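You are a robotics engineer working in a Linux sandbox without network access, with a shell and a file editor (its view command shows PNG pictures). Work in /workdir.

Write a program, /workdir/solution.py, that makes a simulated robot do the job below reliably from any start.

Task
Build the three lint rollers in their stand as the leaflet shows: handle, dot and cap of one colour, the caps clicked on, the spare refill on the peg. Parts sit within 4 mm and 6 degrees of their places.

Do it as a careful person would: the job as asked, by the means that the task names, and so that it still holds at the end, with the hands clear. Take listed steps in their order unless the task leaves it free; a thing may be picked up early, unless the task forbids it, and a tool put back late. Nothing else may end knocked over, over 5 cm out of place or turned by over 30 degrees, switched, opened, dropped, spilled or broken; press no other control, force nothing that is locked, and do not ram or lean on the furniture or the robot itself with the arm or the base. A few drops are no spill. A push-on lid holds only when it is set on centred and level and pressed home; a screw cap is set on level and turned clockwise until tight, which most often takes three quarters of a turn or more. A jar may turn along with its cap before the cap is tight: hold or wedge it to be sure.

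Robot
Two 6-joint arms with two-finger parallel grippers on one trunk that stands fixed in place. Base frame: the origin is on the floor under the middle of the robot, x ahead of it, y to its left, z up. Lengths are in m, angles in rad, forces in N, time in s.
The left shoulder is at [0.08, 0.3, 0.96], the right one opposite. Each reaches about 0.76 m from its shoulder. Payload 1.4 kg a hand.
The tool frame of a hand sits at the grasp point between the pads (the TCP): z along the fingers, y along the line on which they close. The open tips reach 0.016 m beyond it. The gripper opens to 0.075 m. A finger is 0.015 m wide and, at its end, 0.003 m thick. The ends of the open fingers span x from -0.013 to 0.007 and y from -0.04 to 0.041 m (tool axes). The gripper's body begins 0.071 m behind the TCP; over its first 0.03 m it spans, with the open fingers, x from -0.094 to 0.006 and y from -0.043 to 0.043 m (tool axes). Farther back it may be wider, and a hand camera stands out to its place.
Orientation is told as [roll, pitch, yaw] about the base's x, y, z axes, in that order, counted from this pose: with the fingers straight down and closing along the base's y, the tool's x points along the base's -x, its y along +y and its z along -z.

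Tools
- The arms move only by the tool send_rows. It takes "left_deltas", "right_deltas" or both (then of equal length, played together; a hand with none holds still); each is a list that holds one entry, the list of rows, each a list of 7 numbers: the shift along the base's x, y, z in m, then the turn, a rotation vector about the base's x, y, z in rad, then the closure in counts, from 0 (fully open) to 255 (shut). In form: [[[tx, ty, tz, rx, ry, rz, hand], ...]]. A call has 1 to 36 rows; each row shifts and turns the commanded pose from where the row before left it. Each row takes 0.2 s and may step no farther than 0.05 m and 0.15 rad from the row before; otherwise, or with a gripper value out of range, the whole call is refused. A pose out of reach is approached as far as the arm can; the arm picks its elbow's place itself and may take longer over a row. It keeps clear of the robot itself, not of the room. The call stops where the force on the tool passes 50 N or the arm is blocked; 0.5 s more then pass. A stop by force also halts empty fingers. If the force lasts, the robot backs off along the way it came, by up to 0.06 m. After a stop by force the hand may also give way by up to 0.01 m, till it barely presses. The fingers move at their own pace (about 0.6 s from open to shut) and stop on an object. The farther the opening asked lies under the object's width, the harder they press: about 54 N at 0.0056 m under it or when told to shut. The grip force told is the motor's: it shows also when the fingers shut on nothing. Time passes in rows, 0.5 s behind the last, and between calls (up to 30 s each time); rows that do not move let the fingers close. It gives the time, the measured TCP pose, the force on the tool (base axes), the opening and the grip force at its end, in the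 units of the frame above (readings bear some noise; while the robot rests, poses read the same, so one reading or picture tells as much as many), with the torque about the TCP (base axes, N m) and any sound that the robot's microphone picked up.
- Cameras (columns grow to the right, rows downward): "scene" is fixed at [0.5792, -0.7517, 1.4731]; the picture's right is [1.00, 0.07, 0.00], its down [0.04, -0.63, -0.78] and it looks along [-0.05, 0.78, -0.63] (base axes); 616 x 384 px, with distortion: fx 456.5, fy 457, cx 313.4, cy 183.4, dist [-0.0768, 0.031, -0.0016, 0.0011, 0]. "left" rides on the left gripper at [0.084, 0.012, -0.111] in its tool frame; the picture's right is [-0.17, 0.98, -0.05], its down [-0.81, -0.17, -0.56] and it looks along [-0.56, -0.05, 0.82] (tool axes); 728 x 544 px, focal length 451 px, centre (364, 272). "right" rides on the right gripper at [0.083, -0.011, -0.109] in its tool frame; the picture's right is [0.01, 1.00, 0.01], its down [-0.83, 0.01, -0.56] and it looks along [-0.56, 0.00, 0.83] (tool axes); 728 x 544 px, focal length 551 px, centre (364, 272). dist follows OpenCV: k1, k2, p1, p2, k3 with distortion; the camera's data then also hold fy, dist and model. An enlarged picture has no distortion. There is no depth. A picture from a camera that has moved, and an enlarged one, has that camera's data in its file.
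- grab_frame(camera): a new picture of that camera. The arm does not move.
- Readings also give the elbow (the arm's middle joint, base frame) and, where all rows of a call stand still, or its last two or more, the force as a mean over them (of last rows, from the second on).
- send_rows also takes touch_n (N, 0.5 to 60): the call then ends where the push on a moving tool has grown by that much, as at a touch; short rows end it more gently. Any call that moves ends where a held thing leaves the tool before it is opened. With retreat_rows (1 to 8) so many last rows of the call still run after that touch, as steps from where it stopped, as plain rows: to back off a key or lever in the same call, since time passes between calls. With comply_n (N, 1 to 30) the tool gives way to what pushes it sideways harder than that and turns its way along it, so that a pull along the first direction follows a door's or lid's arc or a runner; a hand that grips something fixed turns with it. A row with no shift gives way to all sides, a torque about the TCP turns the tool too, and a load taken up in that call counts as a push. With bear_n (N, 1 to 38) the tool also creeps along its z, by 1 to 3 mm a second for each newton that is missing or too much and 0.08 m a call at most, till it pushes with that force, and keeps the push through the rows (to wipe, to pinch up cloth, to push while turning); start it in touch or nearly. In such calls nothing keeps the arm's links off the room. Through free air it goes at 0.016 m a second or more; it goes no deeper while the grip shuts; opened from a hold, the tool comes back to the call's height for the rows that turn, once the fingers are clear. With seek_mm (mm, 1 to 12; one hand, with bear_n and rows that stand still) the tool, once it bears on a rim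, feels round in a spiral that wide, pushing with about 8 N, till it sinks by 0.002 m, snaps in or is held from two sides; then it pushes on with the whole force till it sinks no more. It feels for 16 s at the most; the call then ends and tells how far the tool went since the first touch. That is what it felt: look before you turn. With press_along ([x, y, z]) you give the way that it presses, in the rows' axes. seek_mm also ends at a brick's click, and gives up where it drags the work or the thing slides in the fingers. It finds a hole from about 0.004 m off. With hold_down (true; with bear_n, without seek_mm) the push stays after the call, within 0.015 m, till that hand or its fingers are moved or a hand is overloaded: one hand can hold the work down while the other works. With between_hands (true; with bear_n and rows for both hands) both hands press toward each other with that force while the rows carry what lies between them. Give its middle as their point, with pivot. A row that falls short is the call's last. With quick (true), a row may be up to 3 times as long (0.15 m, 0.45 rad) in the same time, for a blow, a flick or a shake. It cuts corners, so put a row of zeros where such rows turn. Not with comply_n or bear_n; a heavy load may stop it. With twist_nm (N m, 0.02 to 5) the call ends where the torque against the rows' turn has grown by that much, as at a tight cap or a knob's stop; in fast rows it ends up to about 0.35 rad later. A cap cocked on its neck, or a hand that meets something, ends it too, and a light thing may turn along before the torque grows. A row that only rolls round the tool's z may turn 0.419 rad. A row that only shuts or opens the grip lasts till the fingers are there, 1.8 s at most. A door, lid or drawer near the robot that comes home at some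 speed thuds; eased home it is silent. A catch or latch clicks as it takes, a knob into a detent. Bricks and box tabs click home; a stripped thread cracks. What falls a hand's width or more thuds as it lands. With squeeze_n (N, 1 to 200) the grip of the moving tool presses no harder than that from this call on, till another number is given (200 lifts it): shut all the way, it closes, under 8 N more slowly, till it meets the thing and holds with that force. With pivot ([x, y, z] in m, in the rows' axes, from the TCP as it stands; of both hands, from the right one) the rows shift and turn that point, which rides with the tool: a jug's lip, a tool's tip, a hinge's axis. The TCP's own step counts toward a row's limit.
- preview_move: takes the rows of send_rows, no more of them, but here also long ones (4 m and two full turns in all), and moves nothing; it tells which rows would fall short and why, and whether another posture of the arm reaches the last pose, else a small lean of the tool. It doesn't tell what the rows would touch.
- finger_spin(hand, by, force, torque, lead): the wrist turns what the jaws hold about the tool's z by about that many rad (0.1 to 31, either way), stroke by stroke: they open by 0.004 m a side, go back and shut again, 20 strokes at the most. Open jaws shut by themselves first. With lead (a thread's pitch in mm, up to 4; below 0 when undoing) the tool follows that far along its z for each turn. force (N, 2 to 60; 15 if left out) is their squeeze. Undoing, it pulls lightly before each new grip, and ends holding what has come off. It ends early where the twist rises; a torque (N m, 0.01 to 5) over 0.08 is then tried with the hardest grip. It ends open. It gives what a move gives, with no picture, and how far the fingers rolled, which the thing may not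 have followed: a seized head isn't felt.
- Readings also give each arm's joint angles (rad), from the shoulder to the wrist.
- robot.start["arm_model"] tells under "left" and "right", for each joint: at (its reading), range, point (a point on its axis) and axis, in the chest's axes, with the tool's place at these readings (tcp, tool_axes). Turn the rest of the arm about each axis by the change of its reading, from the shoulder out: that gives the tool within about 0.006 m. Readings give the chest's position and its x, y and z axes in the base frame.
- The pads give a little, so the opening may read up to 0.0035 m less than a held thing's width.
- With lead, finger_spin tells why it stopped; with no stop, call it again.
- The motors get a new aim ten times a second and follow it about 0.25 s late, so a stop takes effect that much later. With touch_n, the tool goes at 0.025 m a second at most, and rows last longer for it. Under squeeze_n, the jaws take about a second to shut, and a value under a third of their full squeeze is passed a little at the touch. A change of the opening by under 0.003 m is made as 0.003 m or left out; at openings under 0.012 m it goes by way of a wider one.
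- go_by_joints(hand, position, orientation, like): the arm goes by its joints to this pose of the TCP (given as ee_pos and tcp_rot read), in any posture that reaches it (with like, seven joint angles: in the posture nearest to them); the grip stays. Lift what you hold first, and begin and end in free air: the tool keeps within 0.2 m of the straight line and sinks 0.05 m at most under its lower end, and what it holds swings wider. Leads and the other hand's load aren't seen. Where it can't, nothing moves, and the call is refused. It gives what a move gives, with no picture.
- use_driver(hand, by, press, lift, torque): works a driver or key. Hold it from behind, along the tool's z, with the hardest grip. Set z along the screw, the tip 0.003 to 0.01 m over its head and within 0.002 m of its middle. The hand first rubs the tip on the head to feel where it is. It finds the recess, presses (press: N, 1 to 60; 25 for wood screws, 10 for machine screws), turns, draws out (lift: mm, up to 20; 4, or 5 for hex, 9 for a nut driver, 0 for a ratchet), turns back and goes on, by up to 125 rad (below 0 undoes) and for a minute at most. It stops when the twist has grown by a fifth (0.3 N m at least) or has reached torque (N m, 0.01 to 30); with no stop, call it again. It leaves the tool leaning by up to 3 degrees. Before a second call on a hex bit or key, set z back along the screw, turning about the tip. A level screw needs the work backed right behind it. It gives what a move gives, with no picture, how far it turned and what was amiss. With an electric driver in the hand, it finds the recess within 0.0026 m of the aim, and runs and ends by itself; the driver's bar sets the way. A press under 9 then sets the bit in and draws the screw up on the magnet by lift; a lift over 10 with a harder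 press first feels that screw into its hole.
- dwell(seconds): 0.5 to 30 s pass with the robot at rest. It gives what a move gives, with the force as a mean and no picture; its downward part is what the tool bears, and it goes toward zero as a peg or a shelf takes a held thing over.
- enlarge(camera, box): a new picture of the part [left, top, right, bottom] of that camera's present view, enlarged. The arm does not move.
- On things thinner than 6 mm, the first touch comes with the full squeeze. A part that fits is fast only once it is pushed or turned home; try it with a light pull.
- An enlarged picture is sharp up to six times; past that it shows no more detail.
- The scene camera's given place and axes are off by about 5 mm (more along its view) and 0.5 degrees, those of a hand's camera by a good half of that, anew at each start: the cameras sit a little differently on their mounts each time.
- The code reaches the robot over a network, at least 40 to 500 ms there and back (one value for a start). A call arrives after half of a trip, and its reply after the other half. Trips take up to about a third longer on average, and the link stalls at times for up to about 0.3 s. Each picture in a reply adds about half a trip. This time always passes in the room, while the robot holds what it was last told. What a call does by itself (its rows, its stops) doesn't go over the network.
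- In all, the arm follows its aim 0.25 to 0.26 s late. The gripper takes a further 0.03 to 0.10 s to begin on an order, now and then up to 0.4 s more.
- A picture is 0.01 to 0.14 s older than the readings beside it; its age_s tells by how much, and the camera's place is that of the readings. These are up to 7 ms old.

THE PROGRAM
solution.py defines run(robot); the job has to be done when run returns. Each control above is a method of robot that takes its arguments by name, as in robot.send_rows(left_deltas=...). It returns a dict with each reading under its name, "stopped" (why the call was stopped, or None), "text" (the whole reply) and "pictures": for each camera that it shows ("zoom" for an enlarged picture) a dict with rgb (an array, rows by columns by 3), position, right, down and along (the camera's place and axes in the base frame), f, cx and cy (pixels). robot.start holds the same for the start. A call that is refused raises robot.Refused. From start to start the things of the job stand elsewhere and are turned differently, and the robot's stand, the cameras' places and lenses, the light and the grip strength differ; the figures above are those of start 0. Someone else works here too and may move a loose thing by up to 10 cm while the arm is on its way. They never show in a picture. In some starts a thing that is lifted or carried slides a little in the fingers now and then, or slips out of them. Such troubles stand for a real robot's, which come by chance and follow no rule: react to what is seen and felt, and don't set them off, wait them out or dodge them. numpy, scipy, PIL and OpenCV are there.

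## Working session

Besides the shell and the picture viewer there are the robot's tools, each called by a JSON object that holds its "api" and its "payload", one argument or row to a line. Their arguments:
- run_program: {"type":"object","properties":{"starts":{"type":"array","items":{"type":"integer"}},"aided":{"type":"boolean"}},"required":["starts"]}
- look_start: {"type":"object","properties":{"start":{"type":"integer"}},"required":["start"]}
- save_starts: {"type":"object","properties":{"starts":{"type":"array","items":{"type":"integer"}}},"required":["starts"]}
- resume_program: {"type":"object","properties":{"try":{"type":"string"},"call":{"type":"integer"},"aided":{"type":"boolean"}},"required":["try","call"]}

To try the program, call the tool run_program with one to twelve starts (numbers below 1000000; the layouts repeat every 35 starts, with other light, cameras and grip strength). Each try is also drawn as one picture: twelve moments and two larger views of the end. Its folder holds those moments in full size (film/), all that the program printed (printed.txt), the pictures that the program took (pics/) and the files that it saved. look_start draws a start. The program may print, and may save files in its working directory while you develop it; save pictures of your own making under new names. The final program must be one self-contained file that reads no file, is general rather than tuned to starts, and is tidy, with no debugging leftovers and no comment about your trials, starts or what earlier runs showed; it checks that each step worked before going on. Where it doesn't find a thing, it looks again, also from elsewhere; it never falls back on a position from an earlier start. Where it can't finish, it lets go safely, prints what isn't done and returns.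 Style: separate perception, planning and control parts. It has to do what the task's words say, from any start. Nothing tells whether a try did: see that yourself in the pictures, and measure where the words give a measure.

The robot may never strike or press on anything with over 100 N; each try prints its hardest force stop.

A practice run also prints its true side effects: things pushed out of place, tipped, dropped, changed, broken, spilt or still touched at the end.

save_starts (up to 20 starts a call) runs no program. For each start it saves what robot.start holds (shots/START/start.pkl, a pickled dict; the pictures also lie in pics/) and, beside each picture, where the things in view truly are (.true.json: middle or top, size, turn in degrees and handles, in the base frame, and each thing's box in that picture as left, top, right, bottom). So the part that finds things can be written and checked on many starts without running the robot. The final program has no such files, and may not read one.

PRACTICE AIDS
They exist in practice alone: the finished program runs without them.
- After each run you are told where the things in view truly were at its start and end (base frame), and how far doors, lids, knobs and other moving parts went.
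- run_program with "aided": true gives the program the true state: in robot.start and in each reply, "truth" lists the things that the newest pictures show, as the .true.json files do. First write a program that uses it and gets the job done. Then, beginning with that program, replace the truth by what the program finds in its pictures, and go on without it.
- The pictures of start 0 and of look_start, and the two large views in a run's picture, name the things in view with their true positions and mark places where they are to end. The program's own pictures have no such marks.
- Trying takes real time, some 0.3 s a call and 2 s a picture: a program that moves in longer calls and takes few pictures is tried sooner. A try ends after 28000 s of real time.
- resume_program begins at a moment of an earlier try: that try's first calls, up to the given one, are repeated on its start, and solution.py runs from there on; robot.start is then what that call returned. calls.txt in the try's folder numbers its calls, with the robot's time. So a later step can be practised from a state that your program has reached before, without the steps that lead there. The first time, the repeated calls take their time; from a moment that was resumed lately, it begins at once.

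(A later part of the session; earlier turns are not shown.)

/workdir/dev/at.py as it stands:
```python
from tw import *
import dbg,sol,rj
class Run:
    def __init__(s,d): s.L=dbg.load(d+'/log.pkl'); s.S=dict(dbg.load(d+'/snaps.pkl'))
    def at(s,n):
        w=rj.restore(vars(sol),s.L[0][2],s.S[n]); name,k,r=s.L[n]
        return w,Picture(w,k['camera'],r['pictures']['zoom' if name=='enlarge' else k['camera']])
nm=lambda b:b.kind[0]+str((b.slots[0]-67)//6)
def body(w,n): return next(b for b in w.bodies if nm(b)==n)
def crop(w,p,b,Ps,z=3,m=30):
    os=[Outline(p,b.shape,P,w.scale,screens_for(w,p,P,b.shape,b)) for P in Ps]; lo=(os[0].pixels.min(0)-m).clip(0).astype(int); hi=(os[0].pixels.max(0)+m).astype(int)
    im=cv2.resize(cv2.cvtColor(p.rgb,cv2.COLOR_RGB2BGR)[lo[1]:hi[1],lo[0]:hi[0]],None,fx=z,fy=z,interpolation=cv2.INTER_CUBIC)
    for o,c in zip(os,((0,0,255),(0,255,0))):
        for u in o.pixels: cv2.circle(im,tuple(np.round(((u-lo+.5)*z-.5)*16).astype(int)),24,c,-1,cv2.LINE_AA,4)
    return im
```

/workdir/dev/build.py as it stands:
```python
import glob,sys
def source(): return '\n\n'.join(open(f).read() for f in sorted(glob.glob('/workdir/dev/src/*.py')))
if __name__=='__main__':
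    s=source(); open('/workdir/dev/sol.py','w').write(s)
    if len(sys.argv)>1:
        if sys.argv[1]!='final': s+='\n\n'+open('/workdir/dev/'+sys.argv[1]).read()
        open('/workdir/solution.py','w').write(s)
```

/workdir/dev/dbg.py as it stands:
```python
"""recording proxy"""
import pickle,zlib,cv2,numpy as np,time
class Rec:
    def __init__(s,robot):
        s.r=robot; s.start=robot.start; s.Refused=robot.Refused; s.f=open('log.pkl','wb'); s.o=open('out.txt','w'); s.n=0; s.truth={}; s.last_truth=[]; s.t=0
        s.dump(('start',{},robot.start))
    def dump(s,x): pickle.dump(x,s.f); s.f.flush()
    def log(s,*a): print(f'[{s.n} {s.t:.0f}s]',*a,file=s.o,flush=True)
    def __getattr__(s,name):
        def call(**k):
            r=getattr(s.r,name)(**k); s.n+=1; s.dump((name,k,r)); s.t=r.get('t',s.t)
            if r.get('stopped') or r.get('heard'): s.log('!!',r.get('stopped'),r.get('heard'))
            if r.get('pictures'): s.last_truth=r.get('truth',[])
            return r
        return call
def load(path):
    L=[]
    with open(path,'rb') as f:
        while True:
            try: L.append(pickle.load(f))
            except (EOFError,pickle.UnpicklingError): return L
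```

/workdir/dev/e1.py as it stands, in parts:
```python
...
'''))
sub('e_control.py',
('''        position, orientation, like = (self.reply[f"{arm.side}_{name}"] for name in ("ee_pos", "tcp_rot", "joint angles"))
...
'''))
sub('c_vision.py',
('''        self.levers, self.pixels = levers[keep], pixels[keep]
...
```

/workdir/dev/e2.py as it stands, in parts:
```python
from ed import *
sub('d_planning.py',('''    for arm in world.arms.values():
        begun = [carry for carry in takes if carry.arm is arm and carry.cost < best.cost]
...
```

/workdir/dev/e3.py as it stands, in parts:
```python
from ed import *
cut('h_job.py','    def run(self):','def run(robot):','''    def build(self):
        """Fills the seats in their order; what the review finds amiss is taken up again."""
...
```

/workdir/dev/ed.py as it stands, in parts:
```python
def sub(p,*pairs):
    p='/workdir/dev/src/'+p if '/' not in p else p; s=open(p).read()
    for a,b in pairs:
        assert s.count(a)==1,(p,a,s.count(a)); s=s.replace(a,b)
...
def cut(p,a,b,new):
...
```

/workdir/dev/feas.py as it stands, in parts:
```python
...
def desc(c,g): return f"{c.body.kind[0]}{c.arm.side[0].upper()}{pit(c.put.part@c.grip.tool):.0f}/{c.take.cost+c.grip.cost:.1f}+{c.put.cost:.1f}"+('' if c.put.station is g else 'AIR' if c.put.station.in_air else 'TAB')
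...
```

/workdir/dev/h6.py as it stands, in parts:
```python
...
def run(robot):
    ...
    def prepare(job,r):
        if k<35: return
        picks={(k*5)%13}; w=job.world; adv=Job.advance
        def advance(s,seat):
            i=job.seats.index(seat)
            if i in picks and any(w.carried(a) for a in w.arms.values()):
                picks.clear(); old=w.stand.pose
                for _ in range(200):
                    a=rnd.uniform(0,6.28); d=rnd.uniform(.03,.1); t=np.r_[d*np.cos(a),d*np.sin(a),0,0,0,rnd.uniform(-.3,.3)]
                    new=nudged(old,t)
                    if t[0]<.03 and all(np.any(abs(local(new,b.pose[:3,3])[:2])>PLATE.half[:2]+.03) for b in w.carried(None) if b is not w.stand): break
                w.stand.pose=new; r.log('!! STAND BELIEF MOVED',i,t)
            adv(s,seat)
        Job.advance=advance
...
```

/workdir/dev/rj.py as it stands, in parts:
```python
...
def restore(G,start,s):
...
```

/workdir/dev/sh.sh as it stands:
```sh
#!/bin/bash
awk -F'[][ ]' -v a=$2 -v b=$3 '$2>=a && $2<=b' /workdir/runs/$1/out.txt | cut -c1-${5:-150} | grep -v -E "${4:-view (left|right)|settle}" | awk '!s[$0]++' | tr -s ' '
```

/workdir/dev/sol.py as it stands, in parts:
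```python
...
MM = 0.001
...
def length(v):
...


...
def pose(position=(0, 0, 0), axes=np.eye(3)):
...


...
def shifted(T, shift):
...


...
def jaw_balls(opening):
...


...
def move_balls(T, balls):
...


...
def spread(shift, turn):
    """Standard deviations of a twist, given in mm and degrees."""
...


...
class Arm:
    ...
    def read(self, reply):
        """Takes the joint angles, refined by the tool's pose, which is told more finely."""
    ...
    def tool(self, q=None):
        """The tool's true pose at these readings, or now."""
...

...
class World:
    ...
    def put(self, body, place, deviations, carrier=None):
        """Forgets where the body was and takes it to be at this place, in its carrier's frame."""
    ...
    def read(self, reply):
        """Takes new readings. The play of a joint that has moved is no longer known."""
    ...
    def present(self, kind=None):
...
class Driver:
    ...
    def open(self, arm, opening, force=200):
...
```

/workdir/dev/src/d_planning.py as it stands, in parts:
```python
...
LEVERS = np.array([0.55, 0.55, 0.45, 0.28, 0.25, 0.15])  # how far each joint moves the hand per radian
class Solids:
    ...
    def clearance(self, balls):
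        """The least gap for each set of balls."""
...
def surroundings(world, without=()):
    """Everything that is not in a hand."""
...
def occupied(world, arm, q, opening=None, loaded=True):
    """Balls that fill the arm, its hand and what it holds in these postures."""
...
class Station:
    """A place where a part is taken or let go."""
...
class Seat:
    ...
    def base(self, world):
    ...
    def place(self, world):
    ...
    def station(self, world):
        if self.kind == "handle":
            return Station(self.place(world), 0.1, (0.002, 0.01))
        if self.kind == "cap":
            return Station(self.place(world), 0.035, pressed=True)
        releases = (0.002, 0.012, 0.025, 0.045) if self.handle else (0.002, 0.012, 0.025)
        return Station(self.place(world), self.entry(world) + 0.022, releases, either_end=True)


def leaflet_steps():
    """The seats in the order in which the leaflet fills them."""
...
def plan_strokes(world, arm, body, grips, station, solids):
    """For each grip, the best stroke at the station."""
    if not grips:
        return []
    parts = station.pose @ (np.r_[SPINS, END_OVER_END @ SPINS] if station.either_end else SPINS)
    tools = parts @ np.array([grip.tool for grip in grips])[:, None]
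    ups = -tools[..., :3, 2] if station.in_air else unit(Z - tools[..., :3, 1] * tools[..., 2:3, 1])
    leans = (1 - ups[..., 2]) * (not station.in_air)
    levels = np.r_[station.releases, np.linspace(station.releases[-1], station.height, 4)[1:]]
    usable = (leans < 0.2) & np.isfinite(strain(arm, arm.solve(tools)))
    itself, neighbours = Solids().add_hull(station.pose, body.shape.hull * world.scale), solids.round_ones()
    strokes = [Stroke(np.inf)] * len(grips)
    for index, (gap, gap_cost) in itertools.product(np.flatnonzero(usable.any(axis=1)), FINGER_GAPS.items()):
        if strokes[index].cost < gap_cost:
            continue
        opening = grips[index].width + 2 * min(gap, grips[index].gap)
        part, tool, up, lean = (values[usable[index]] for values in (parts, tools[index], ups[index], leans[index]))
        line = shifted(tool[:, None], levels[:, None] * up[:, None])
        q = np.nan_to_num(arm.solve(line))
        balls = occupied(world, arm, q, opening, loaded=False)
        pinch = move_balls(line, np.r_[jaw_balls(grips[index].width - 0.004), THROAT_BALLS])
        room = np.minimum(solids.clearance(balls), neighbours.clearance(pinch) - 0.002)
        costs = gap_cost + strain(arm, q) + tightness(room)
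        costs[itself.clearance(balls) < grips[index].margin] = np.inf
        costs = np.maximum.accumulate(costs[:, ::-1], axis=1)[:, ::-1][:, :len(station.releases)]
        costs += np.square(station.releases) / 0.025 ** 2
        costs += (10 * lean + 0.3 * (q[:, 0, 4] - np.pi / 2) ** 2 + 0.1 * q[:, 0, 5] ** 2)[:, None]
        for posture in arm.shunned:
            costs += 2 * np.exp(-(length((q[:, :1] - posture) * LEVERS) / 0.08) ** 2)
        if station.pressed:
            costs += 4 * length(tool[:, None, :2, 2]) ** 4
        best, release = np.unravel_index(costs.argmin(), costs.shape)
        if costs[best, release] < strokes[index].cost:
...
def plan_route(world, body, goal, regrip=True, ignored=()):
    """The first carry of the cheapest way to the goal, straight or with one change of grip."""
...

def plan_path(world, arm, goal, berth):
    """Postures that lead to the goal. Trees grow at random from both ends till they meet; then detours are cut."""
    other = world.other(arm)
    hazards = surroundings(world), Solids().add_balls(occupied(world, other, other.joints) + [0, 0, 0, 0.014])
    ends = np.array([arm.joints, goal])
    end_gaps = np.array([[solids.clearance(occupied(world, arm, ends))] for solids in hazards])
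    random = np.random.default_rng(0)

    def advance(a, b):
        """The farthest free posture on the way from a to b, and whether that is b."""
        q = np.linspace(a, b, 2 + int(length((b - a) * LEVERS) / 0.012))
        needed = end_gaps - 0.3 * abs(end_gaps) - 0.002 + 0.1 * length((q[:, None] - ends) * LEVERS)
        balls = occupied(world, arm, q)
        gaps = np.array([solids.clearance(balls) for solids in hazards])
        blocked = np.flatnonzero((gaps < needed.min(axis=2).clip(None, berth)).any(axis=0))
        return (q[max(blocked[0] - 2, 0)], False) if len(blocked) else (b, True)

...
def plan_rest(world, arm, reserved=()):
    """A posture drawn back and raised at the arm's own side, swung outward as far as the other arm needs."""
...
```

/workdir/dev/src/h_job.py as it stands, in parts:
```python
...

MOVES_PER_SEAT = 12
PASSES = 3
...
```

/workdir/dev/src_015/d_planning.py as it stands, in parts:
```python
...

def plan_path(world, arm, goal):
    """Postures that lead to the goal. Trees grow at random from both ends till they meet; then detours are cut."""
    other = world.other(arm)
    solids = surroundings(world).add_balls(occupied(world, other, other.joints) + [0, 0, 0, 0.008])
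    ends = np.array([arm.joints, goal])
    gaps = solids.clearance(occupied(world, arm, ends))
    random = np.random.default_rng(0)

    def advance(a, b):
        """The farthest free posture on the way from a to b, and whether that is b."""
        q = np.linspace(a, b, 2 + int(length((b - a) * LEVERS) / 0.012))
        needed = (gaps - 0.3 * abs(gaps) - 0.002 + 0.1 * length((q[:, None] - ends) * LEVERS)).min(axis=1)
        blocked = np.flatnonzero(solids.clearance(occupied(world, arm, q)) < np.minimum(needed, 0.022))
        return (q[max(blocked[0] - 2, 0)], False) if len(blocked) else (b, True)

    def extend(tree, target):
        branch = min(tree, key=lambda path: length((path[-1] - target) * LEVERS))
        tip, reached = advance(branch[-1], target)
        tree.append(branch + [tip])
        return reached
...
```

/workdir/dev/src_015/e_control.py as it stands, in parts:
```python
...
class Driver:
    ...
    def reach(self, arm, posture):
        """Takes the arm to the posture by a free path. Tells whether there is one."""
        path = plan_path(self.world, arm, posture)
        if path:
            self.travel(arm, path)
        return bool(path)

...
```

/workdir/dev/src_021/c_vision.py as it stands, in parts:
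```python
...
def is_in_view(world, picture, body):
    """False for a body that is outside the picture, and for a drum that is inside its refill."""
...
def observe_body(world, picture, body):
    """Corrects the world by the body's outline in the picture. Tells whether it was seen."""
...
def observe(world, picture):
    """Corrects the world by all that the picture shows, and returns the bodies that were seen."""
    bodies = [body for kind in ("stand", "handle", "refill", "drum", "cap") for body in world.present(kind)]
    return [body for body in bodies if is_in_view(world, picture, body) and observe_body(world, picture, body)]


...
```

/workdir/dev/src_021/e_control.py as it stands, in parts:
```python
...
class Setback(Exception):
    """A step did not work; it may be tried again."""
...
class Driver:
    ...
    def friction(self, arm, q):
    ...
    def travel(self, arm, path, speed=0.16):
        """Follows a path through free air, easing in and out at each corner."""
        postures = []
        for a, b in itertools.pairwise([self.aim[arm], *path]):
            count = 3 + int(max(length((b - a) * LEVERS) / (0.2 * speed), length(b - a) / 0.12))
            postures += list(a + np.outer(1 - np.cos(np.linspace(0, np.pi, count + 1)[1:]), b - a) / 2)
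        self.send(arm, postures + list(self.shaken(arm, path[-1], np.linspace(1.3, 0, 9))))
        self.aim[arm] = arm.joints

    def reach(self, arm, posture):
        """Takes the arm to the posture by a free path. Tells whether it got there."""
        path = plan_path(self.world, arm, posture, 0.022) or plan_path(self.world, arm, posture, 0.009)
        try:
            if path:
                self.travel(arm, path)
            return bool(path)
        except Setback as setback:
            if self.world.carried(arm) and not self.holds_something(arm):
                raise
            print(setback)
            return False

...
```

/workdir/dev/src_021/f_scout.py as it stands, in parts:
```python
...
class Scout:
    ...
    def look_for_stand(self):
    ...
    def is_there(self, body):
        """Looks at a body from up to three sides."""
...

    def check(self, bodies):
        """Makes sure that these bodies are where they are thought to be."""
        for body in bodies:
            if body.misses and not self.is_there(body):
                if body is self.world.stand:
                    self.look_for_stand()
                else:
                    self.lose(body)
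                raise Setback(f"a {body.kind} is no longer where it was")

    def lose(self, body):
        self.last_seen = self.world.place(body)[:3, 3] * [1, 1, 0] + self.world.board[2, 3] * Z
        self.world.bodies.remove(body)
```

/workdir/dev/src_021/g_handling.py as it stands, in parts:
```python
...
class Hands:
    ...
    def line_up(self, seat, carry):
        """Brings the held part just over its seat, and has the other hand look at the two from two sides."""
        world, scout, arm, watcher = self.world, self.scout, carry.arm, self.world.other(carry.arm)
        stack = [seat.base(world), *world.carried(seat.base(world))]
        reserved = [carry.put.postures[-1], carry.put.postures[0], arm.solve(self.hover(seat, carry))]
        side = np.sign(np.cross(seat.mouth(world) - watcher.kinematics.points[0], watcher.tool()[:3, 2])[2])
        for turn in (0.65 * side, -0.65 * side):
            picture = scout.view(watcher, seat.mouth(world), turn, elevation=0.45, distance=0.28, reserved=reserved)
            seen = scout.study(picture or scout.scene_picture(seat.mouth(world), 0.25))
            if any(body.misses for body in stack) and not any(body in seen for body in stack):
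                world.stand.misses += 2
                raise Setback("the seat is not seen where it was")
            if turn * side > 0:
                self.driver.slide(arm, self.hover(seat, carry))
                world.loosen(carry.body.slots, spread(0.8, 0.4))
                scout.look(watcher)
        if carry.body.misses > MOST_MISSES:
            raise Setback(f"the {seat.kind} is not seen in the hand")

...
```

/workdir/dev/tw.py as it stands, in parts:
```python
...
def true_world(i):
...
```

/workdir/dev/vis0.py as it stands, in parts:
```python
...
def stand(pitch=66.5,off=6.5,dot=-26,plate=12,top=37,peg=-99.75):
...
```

```bash
cd /workdir/dev; export OMP_NUM_THREADS=1 OPENBLAS_NUM_THREADS=1; cat > e4.py <<'E'
from ed import *
sub('d_planning.py',
('''            return Station(self.place(world), 0.1, (0.002, 0.01))''','''            return Station(self.place(world), 0.13, (0.002, 0.01))'''),
('''        costs[itself.clearance(balls) < grips[index].margin] = np.inf
''','''        rising = move_balls(shifted(tool[:, None], fine_levels[:, None] * up[:, None]), jaw_balls(opening))
        costs[itself.clearance(balls) < grips[index].margin] = np.inf
        costs[itself.clearance(rising).min(axis=1) < grips[index].margin] = np.inf
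'''),
('''    usable = (leans < 0.2)''','''    fine_levels = np.arange(station.releases[-1], station.height, 0.01)
    usable = (leans < 0.2)'''),
('''def plan_path(world, arm, goal, berth):
    """Postures that lead to the goal. Trees grow at random from both ends till they meet; then detours are cut."""
''','''def plan_path(world, arm, goal):
    """Postures that lead to the goal with as wide a berth as can be had; None if there is no way."""
    paths = (search_path(world, arm, goal, berth, flare) for berth, flare in ((0.025, 0.25), (0.02, 0.1), (0.009, 0.1)))
    return next(filter(None, paths), None)


def search_path(world, arm, goal, berth, flare):
    """Trees grow at random from both ends till they meet; then detours are cut.

    From a tight end, the gap has to widen by the flare for each metre till it is as wide as the berth.
    """
'''),
('''- 0.002 + 0.1 * length((q[:, None] - ends) * LEVERS)''','''- 0.002 + flare * length((q[:, None] - ends) * LEVERS)'''))
sub('e_control.py',
('''        path = plan_path(self.world, arm, posture, 0.022) or plan_path(self.world, arm, posture, 0.009)
''','''        path = plan_path(self.world, arm, posture)
'''),
('''        """Follows a path through free air, easing in and out at each corner."""''',
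'''        """Follows a path through free air, easing in and out at each corner. The command leads by the friction."""'''),
('''            postures += list(a + np.outer(1 - np.cos(np.linspace(0, np.pi, count + 1)[1:]), b - a) / 2)
''','''            eased = a + np.outer(1 - np.cos(np.linspace(0, np.pi, count + 1)[1:]), b - a) / 2
            lead = 0.7 * self.friction(arm, eased)
            postures += list(eased + (b - a).clip(-lead, lead))
'''))
sub('c_vision.py',
('''    return [body for body in bodies if is_in_view(world, picture, body) and observe_body(world, picture, body)]
''','''    built = {body: body.misses for body in bodies if body is world.stand or isinstance(body.carrier, Body)}
    seen = [body for body in bodies if is_in_view(world, picture, body) and observe_body(world, picture, body)]
    if sum(body.misses > before for body, before in built.items()) >= max(2, len(built.keys() & seen)):
        world.stand.misses += 2  # it may have been moved with all that is on it
    return seen
'''))
sub('g_handling.py',
('''            if any(body.misses for body in stack) and not any(body in seen for body in stack):
                world.stand.misses += 2
                raise''','''            if any(body.misses for body in stack) and not any(body in seen for body in stack):
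                world.stand.misses += 2
            if world.stand.misses > 1:
                raise'''))
cut('f_scout.py','    def check(self, bodies):','    def lose(','''    def check(self, bodies):
        """Makes sure that these bodies are where they are thought to be."""
        gone = []
        for body in bodies:
            if body.misses and not self.is_there(body):
                gone.append(body.kind)
                if body is self.world.stand:
                    self.look_for_stand()
                else:
                    self.lose(body)
        if gone:
            raise Setback("no longer in place: " + ", ".join(gone))

''')
sub('h_job.py',('MOVES_PER_SEAT = 12','MOVES_PER_SEAT = 16'))
E
python3 e4.py && python3 build.py && awk 'length>120{print FILENAME":"FNR": "length}' src/*.py; cat > t4.py <<'E'
from feas import *
for i in map(int,sys.argv[1:]):
    w=true_world(i); out=[]; t0=time.time()
    for a in w.arms.values(): a.joints=plan_rest(w,a)
    for seat in leaflet_steps()[:3]:
        b=next(b for b in w.present('handle') if b.colour==('orange','teal','blue')[seat.dot]); g=seat.station(w); c=plan_route(w,b,g,regrip=False)
        w.put(b,pose(seat.middle*MM*w.scale),spread(1,1),seat.base(w)); seat.part=b
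        out.append(desc(c,g)+f' h{c.grip.tool[2,3]*1e3:.0f} exit {surroundings(w).clearance(occupied(w,c.arm,c.put.postures[-1],c.put.opening))*1e3:.0f};' if c.arm else 'NONE')
    print(i,round(time.time()-t0),*out,flush=True)
E
timeout 560 python3 t4.py $(seq 0 19)
```

```text
0 8 hL-3/0.8+1.0 h13 exit 30; hL-3/1.1+0.8 h13 exit 30; hL-6/0.5+0.8 h13 exit 30;
1 13 hL-12/3.4+0.9 h24 exit 30; hL-21/2.7+1.2 h39 exit 30; hL-30/1.2+1.2 h59 exit 30;
2 14 hL6/0.5+0.6 h14 exit 30; hL3/0.5+0.5 h13 exit 30; hL3/0.5+0.2 h13 exit 30;
3 8 NONE NONE hL-12/1.9+7.7 h12 exit 30;
4 12 hL-9/2.2+1.3 h12 exit 30; hL-9/1.8+0.8 h12 exit 30; hL-15/0.9+0.9 h23 exit 30;
5 13 hL-3/2.2+0.7 h12 exit 30; hL-9/1.1+0.9 h22 exit 30; hL-9/0.9+0.8 h22 exit 30;
6 9 hL0/1.1+0.7 h14 exit 30; hL-3/0.7+0.8 h13 exit 30; hL-3/0.9+0.5 h13 exit 30;
7 11 hL-6/1.4+0.9 h13 exit 30; hL-12/1.4+1.0 h23 exit 30; hL-15/0.9+1.0 h23 exit 30;
8 12 hL6/0.4+0.9 h13 exit 30; hL6/0.3+0.6 h13 exit 30; hL3/0.4+0.5 h13 exit 30;
9 10 hL-6/1.4+1.5 h12 exit 30; hL-6/1.2+1.1 h12 exit 30; hL-6/1.2+0.6 h12 exit 30;
10 11 NONE hL-21/2.6+1.5 h38 exit 30; hL-24/1.4+1.4 h38 exit 30;
11 13 hL12/0.5+0.8 h14 exit 30; hL9/0.3+0.6 h14 exit 30; hL9/0.3+0.3 h14 exit 30;
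12 11 hL-9/1.5+1.2 h13 exit 30; hL-9/1.0+0.6 h13 exit 30; hL-9/0.8+0.3 h13 exit 30;
13 10 hL-3/1.2+1.1 h13 exit 30; hL-3/1.4+0.7 h13 exit 30; hL-6/0.6+0.6 h12 exit 30;
14 14 hL9/0.4+0.7 h13 exit 30; hL6/0.5+0.5 h13 exit 30; hL6/0.3+0.3 h13 exit 30;
15 10 hL3/0.8+0.5 h14 exit 30; hL-3/0.6+0.6 h13 exit 30; hL0/0.4+0.2 h13 exit 30;
16 12 NONE hL-18/3.1+1.6 h38 exit 30; hL-21/1.3+1.6 h38 exit 30;
17 11 hL-6/1.3+1.0 h13 exit 30; hL-6/1.5+0.5 h13 exit 30; hL-9/0.6+0.6 h13 exit 30;
18 13 hL6/0.3+0.7 h13 exit 30; hL6/0.5+0.5 h13 exit 30; hL6/0.3+0.3 h13 exit 30;
19 11 hL-9/1.3+1.3 h13 exit 30; hL-9/1.8+0.8 h13 exit 30; hL-21/1.1+1.0 h40 exit 30;
```

```bash
cd /workdir/dev; export OMP_NUM_THREADS=1 OPENBLAS_NUM_THREADS=1; cat > tp.py <<'E'
"""replans logged travels; least gap on the way with friction lag"""
from at import *
import glob,re,collections,time
C=collections.Counter(); T=collections.Counter(); low=[]
for d in sorted(sum((glob.glob(g) for g in sys.argv[1:]),[])):
    L=dbg.load(d+'/log.pkl'); S=dbg.load(d+'/snaps.pkl'); prev=0; seat='start'
    for line in open(d+'/out.txt'):
        m=re.match(r'\[(\d+) \d+s\]\s+(\S+)\s*(.*)',line)
        if not m: continue
        n=int(m[1])
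        if m[2]=='FILL': seat=m[3].split()[-1]
        if m[2]=='travel' and seat!='start':
            s=[x for k,x in S if abs(k)<=prev][-1]; w=rj.restore(vars(sol),L[0][2],s); a=w.arms[m[3].split()[0]]; w.searching=False; so=surroundings(w)
            i=max(k for k in range(prev+1) if isinstance(L[k][2],dict) and 'left_ee_pos' in L[k][2])
            a.read(L[n][2]); goal=a.joints
            for x in w.arms.values(): x.read(L[i][2])
            t0=time.time()
            for j,(b,f) in enumerate(((0.025, 0.25), (0.02, 0.1), (0.009, 0.1),(0,0))):
                p=b and search_path(w,a,goal,b,f)
                if p: break
            C[j,p and len(p)]+=1; T[j]+=time.time()-t0
            if p:
                g=np.concatenate([so.clearance(occupied(w,a,np.linspace(u,v,60))) for u,v in itertools.pairwise([a.joints,*p])])*1e3
                if j or g.min()<12: low.append((d[-2:],n,seat,j,round(g[0]),round(g.min()),round(g[-1])))
        prev=n
print(sorted(C.items()),T); print(low)
E
timeout 560 python3 tp.py ../runs/018_start37 ../runs/018_start48 ../runs/018_start40 ../runs/018_start38
```

```text
[((0, 1), 218), ((0, 2), 86), ((0, 3), 28), ((0, 4), 7), ((0, 5), 3), ((2, 4), 1)] Counter({0: 38.233009815216064, 2: 24.67235255241394})
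[('37', 93, 'handle', 0, 9, 9, 30), ('37', 123, 'handle', 0, 10, 10, 30), ('37', 229, 'drum', 0, -26, -26, 25), ('37', 331, 'cap', 0, 27, 9, 9), ('37', 339, 'cap', 0, 9, 9, 30), ('37', 428, 'cap', 0, 25, 3, 3), ('37', 441, 'cap', 0, 5, 5, 28), ('38', 417, 'cap', 0, 30, 4, 4), ('38', 429, 'cap', 0, 12, 12, 30), ('38', 584, 'refill', 0, 9, 9, 30), ('40', 391, 'cap', 0, -1, -1, 30), ('48', 92, 'handle', 0, 8, 8, 30), ('48', 151, 'drum', 0, 9, 9, 30), ('48', 270, 'refill', 2, 30, 29, 30), ('48', 427, 'cap', 0, -7, -7, -5), ('48', 430, 'cap', 0, -2, -2, 20)]
```

```bash
cd /workdir; dev/sh.sh 018_start48 415 432 'offset|settle|view' 120; echo; dev/sh.sh 018_start40 380 393 'offset|settle|view' 120;  echo; dev/sh.sh 018_start37 425 441 'offset|settle|view' 120
```

```text
[415 1203s] travel left 2 [-0.8 -2.2 2.8]
[416 1203s] pic left r1 r2 r14 c12 c13 err [-1.1 0.3]
[417 1207s] slide [ 0.9 0.9 -0.9] F [0.0, 0.6, -0.1]
[417 1207s] enter ok 0.0 0.0
[418 1207s] pic left r1 r14 c12 c13 err [-0.1 1. ]
[419 1210s] press 6 [ 0.2 0.6 -1.1] F [2.4, 0.9, 7.0]
[422 1215s] slide [ -9.1 -7.8 -33.7] F [5.7, 3.0, 3.1]
[425 1224s] PRINT the middle cap: the right arm stopped (row 1 (row 1: the arm would meet the other arm; short by 0.012 
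[425 1224s] plan c12 right cost 4.2 take None put 4.2 pitch 51 h 12 rel 0.0 GOAL
[426 1230s] travel left 1 [-1.1 -0.4 -3.1]
[427 1234s] travel right 1 [-31.2 -17.5 -38.3] FAR
[428 1234s] pic right s0 h8 h9 r1 r2 r14 c12 c13 MOVED c12:0.7mm,18.0d
[428 1234s] PRINT the middle cap: the cap has slid in the fingers
[428 1234s] plan c12 right cost 7.9 take None put 1.7 pitch 69 h 13 rel 0.0 TABLE
[428 1234s] set_down 
[430 1254s] travel right 3 [ 0.4 -0.5 -5.1]
[431 1254s] pic right s0 c11 c12
[432 1257s] slide [-0.5 -0.5 0.9] F [-0.2, 0.4, 0.9]

[380 1198s] slide [0.6 1.8 1.4] F [-3.6, -1.5, -1.9]
[381 1201s] slide [3.4 1.9 4.7] F [-0.8, -0.2, 0.2]
[381 1201s] enter ok 0.0 0.0
[382 1201s] pic left h10 r1 r3 r4 c11 c13 err [ 1.2 -0.1]
[383 1205s] press 6 [-0.6 -1.1 -0.5] F [-1.4, 0.2, 6.7]
[384 1208s] press 12 [-3.7 -2.3 -3.7] F [-1.6, -2.0, 10.7]
[385 1211s] press 18 [-4.6 -2.1 -6.2] F [-0.2, 0.3, 16.2]
[386 1214s] press 23 [ -7.8 -3. -14.5] F [0.2, -0.3, 20.1]
[387 1218s] !! stopped in row 10 (right hand): the arm was blocked; the commanded pose is now the measured one snap
[388 1220s] press 0 [-1.9 -0.7 -0.6] F [-3.7, -2.0, 0.5]
[389 1223s] PRINT the middle cap: the right arm stopped (row 1 (row 1: the arm can't take that pose from this posture; s
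[389 1223s] search 
[390 1229s] travel left 1 [0.2 0. 0.1]
[391 1236s] travel right 1 [ -6.6 -1.9 -17.6] FAR
[392 1241s] travel right 1 [-0.3 -1. 0.8]
[393 1241s] pic right s0 h8 h9 h10 r1 r3 c12

[425 1293s] slide [-2.2 -0.2 0.8] F [-2.8, -1.4, -1.6]
[426 1293s] pic left r1 r2 r4 c11 c14
[426 1293s] DONE the middle cap
[426 1293s] FILL the right cap
[426 1293s] plan c10 right cost 4.5 take 1.8 put 2.7 pitch 42 h 13 rel 0.0 GOAL
[428 1304s] travel right 3 [-1.7 0.7 -0.1]
[430 1304s] pic scene s0 h8 h9 r1 r2 r3 c11 c14
[430 1304s] pic right c10
[430 1304s] grasp 
[431 1309s] slide [-0.8 -1.2 -1.3] F [-3.1, 0.1, 0.4]
[432 1309s] pic right c10
[433 1313s] slide [ 0.5 -3.2 0.2] F [-0.7, -1.0, 0.5]
[434 1313s] pic right s0 c10
[436 1320s] slide [1.1 0.7 2.3] F [0.2, -0.7, 0.8]
[437 1322s] close 0.0238 59.6
[438 1325s] slide [-2.3 -1.4 -6.3] F [-2.1, -0.8, 0.2]
[439 1325s] pic right c10
[439 1325s] plan c10 right cost 3.7 take None put 3.7 pitch 42 h 11 rel 0.0 GOAL
[441 1335s] travel right 3 [ 1.1 0.5 -0.5]
```

```bash
cd /workdir/dev; sed -i 's/if k<35: return/if k not in (55,56,57): return/' h6.py; python3 build.py h6.py; cp -r src src_026; grep -n "plan_path" hook.py
```

```text
42:    wrap(G,'plan_path',post=lambda x,*a:x or (r.log('  NOPATH',a[1].side,a[2]),pickle.dump((-r.n,rj.snap(w)),SN)))
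```

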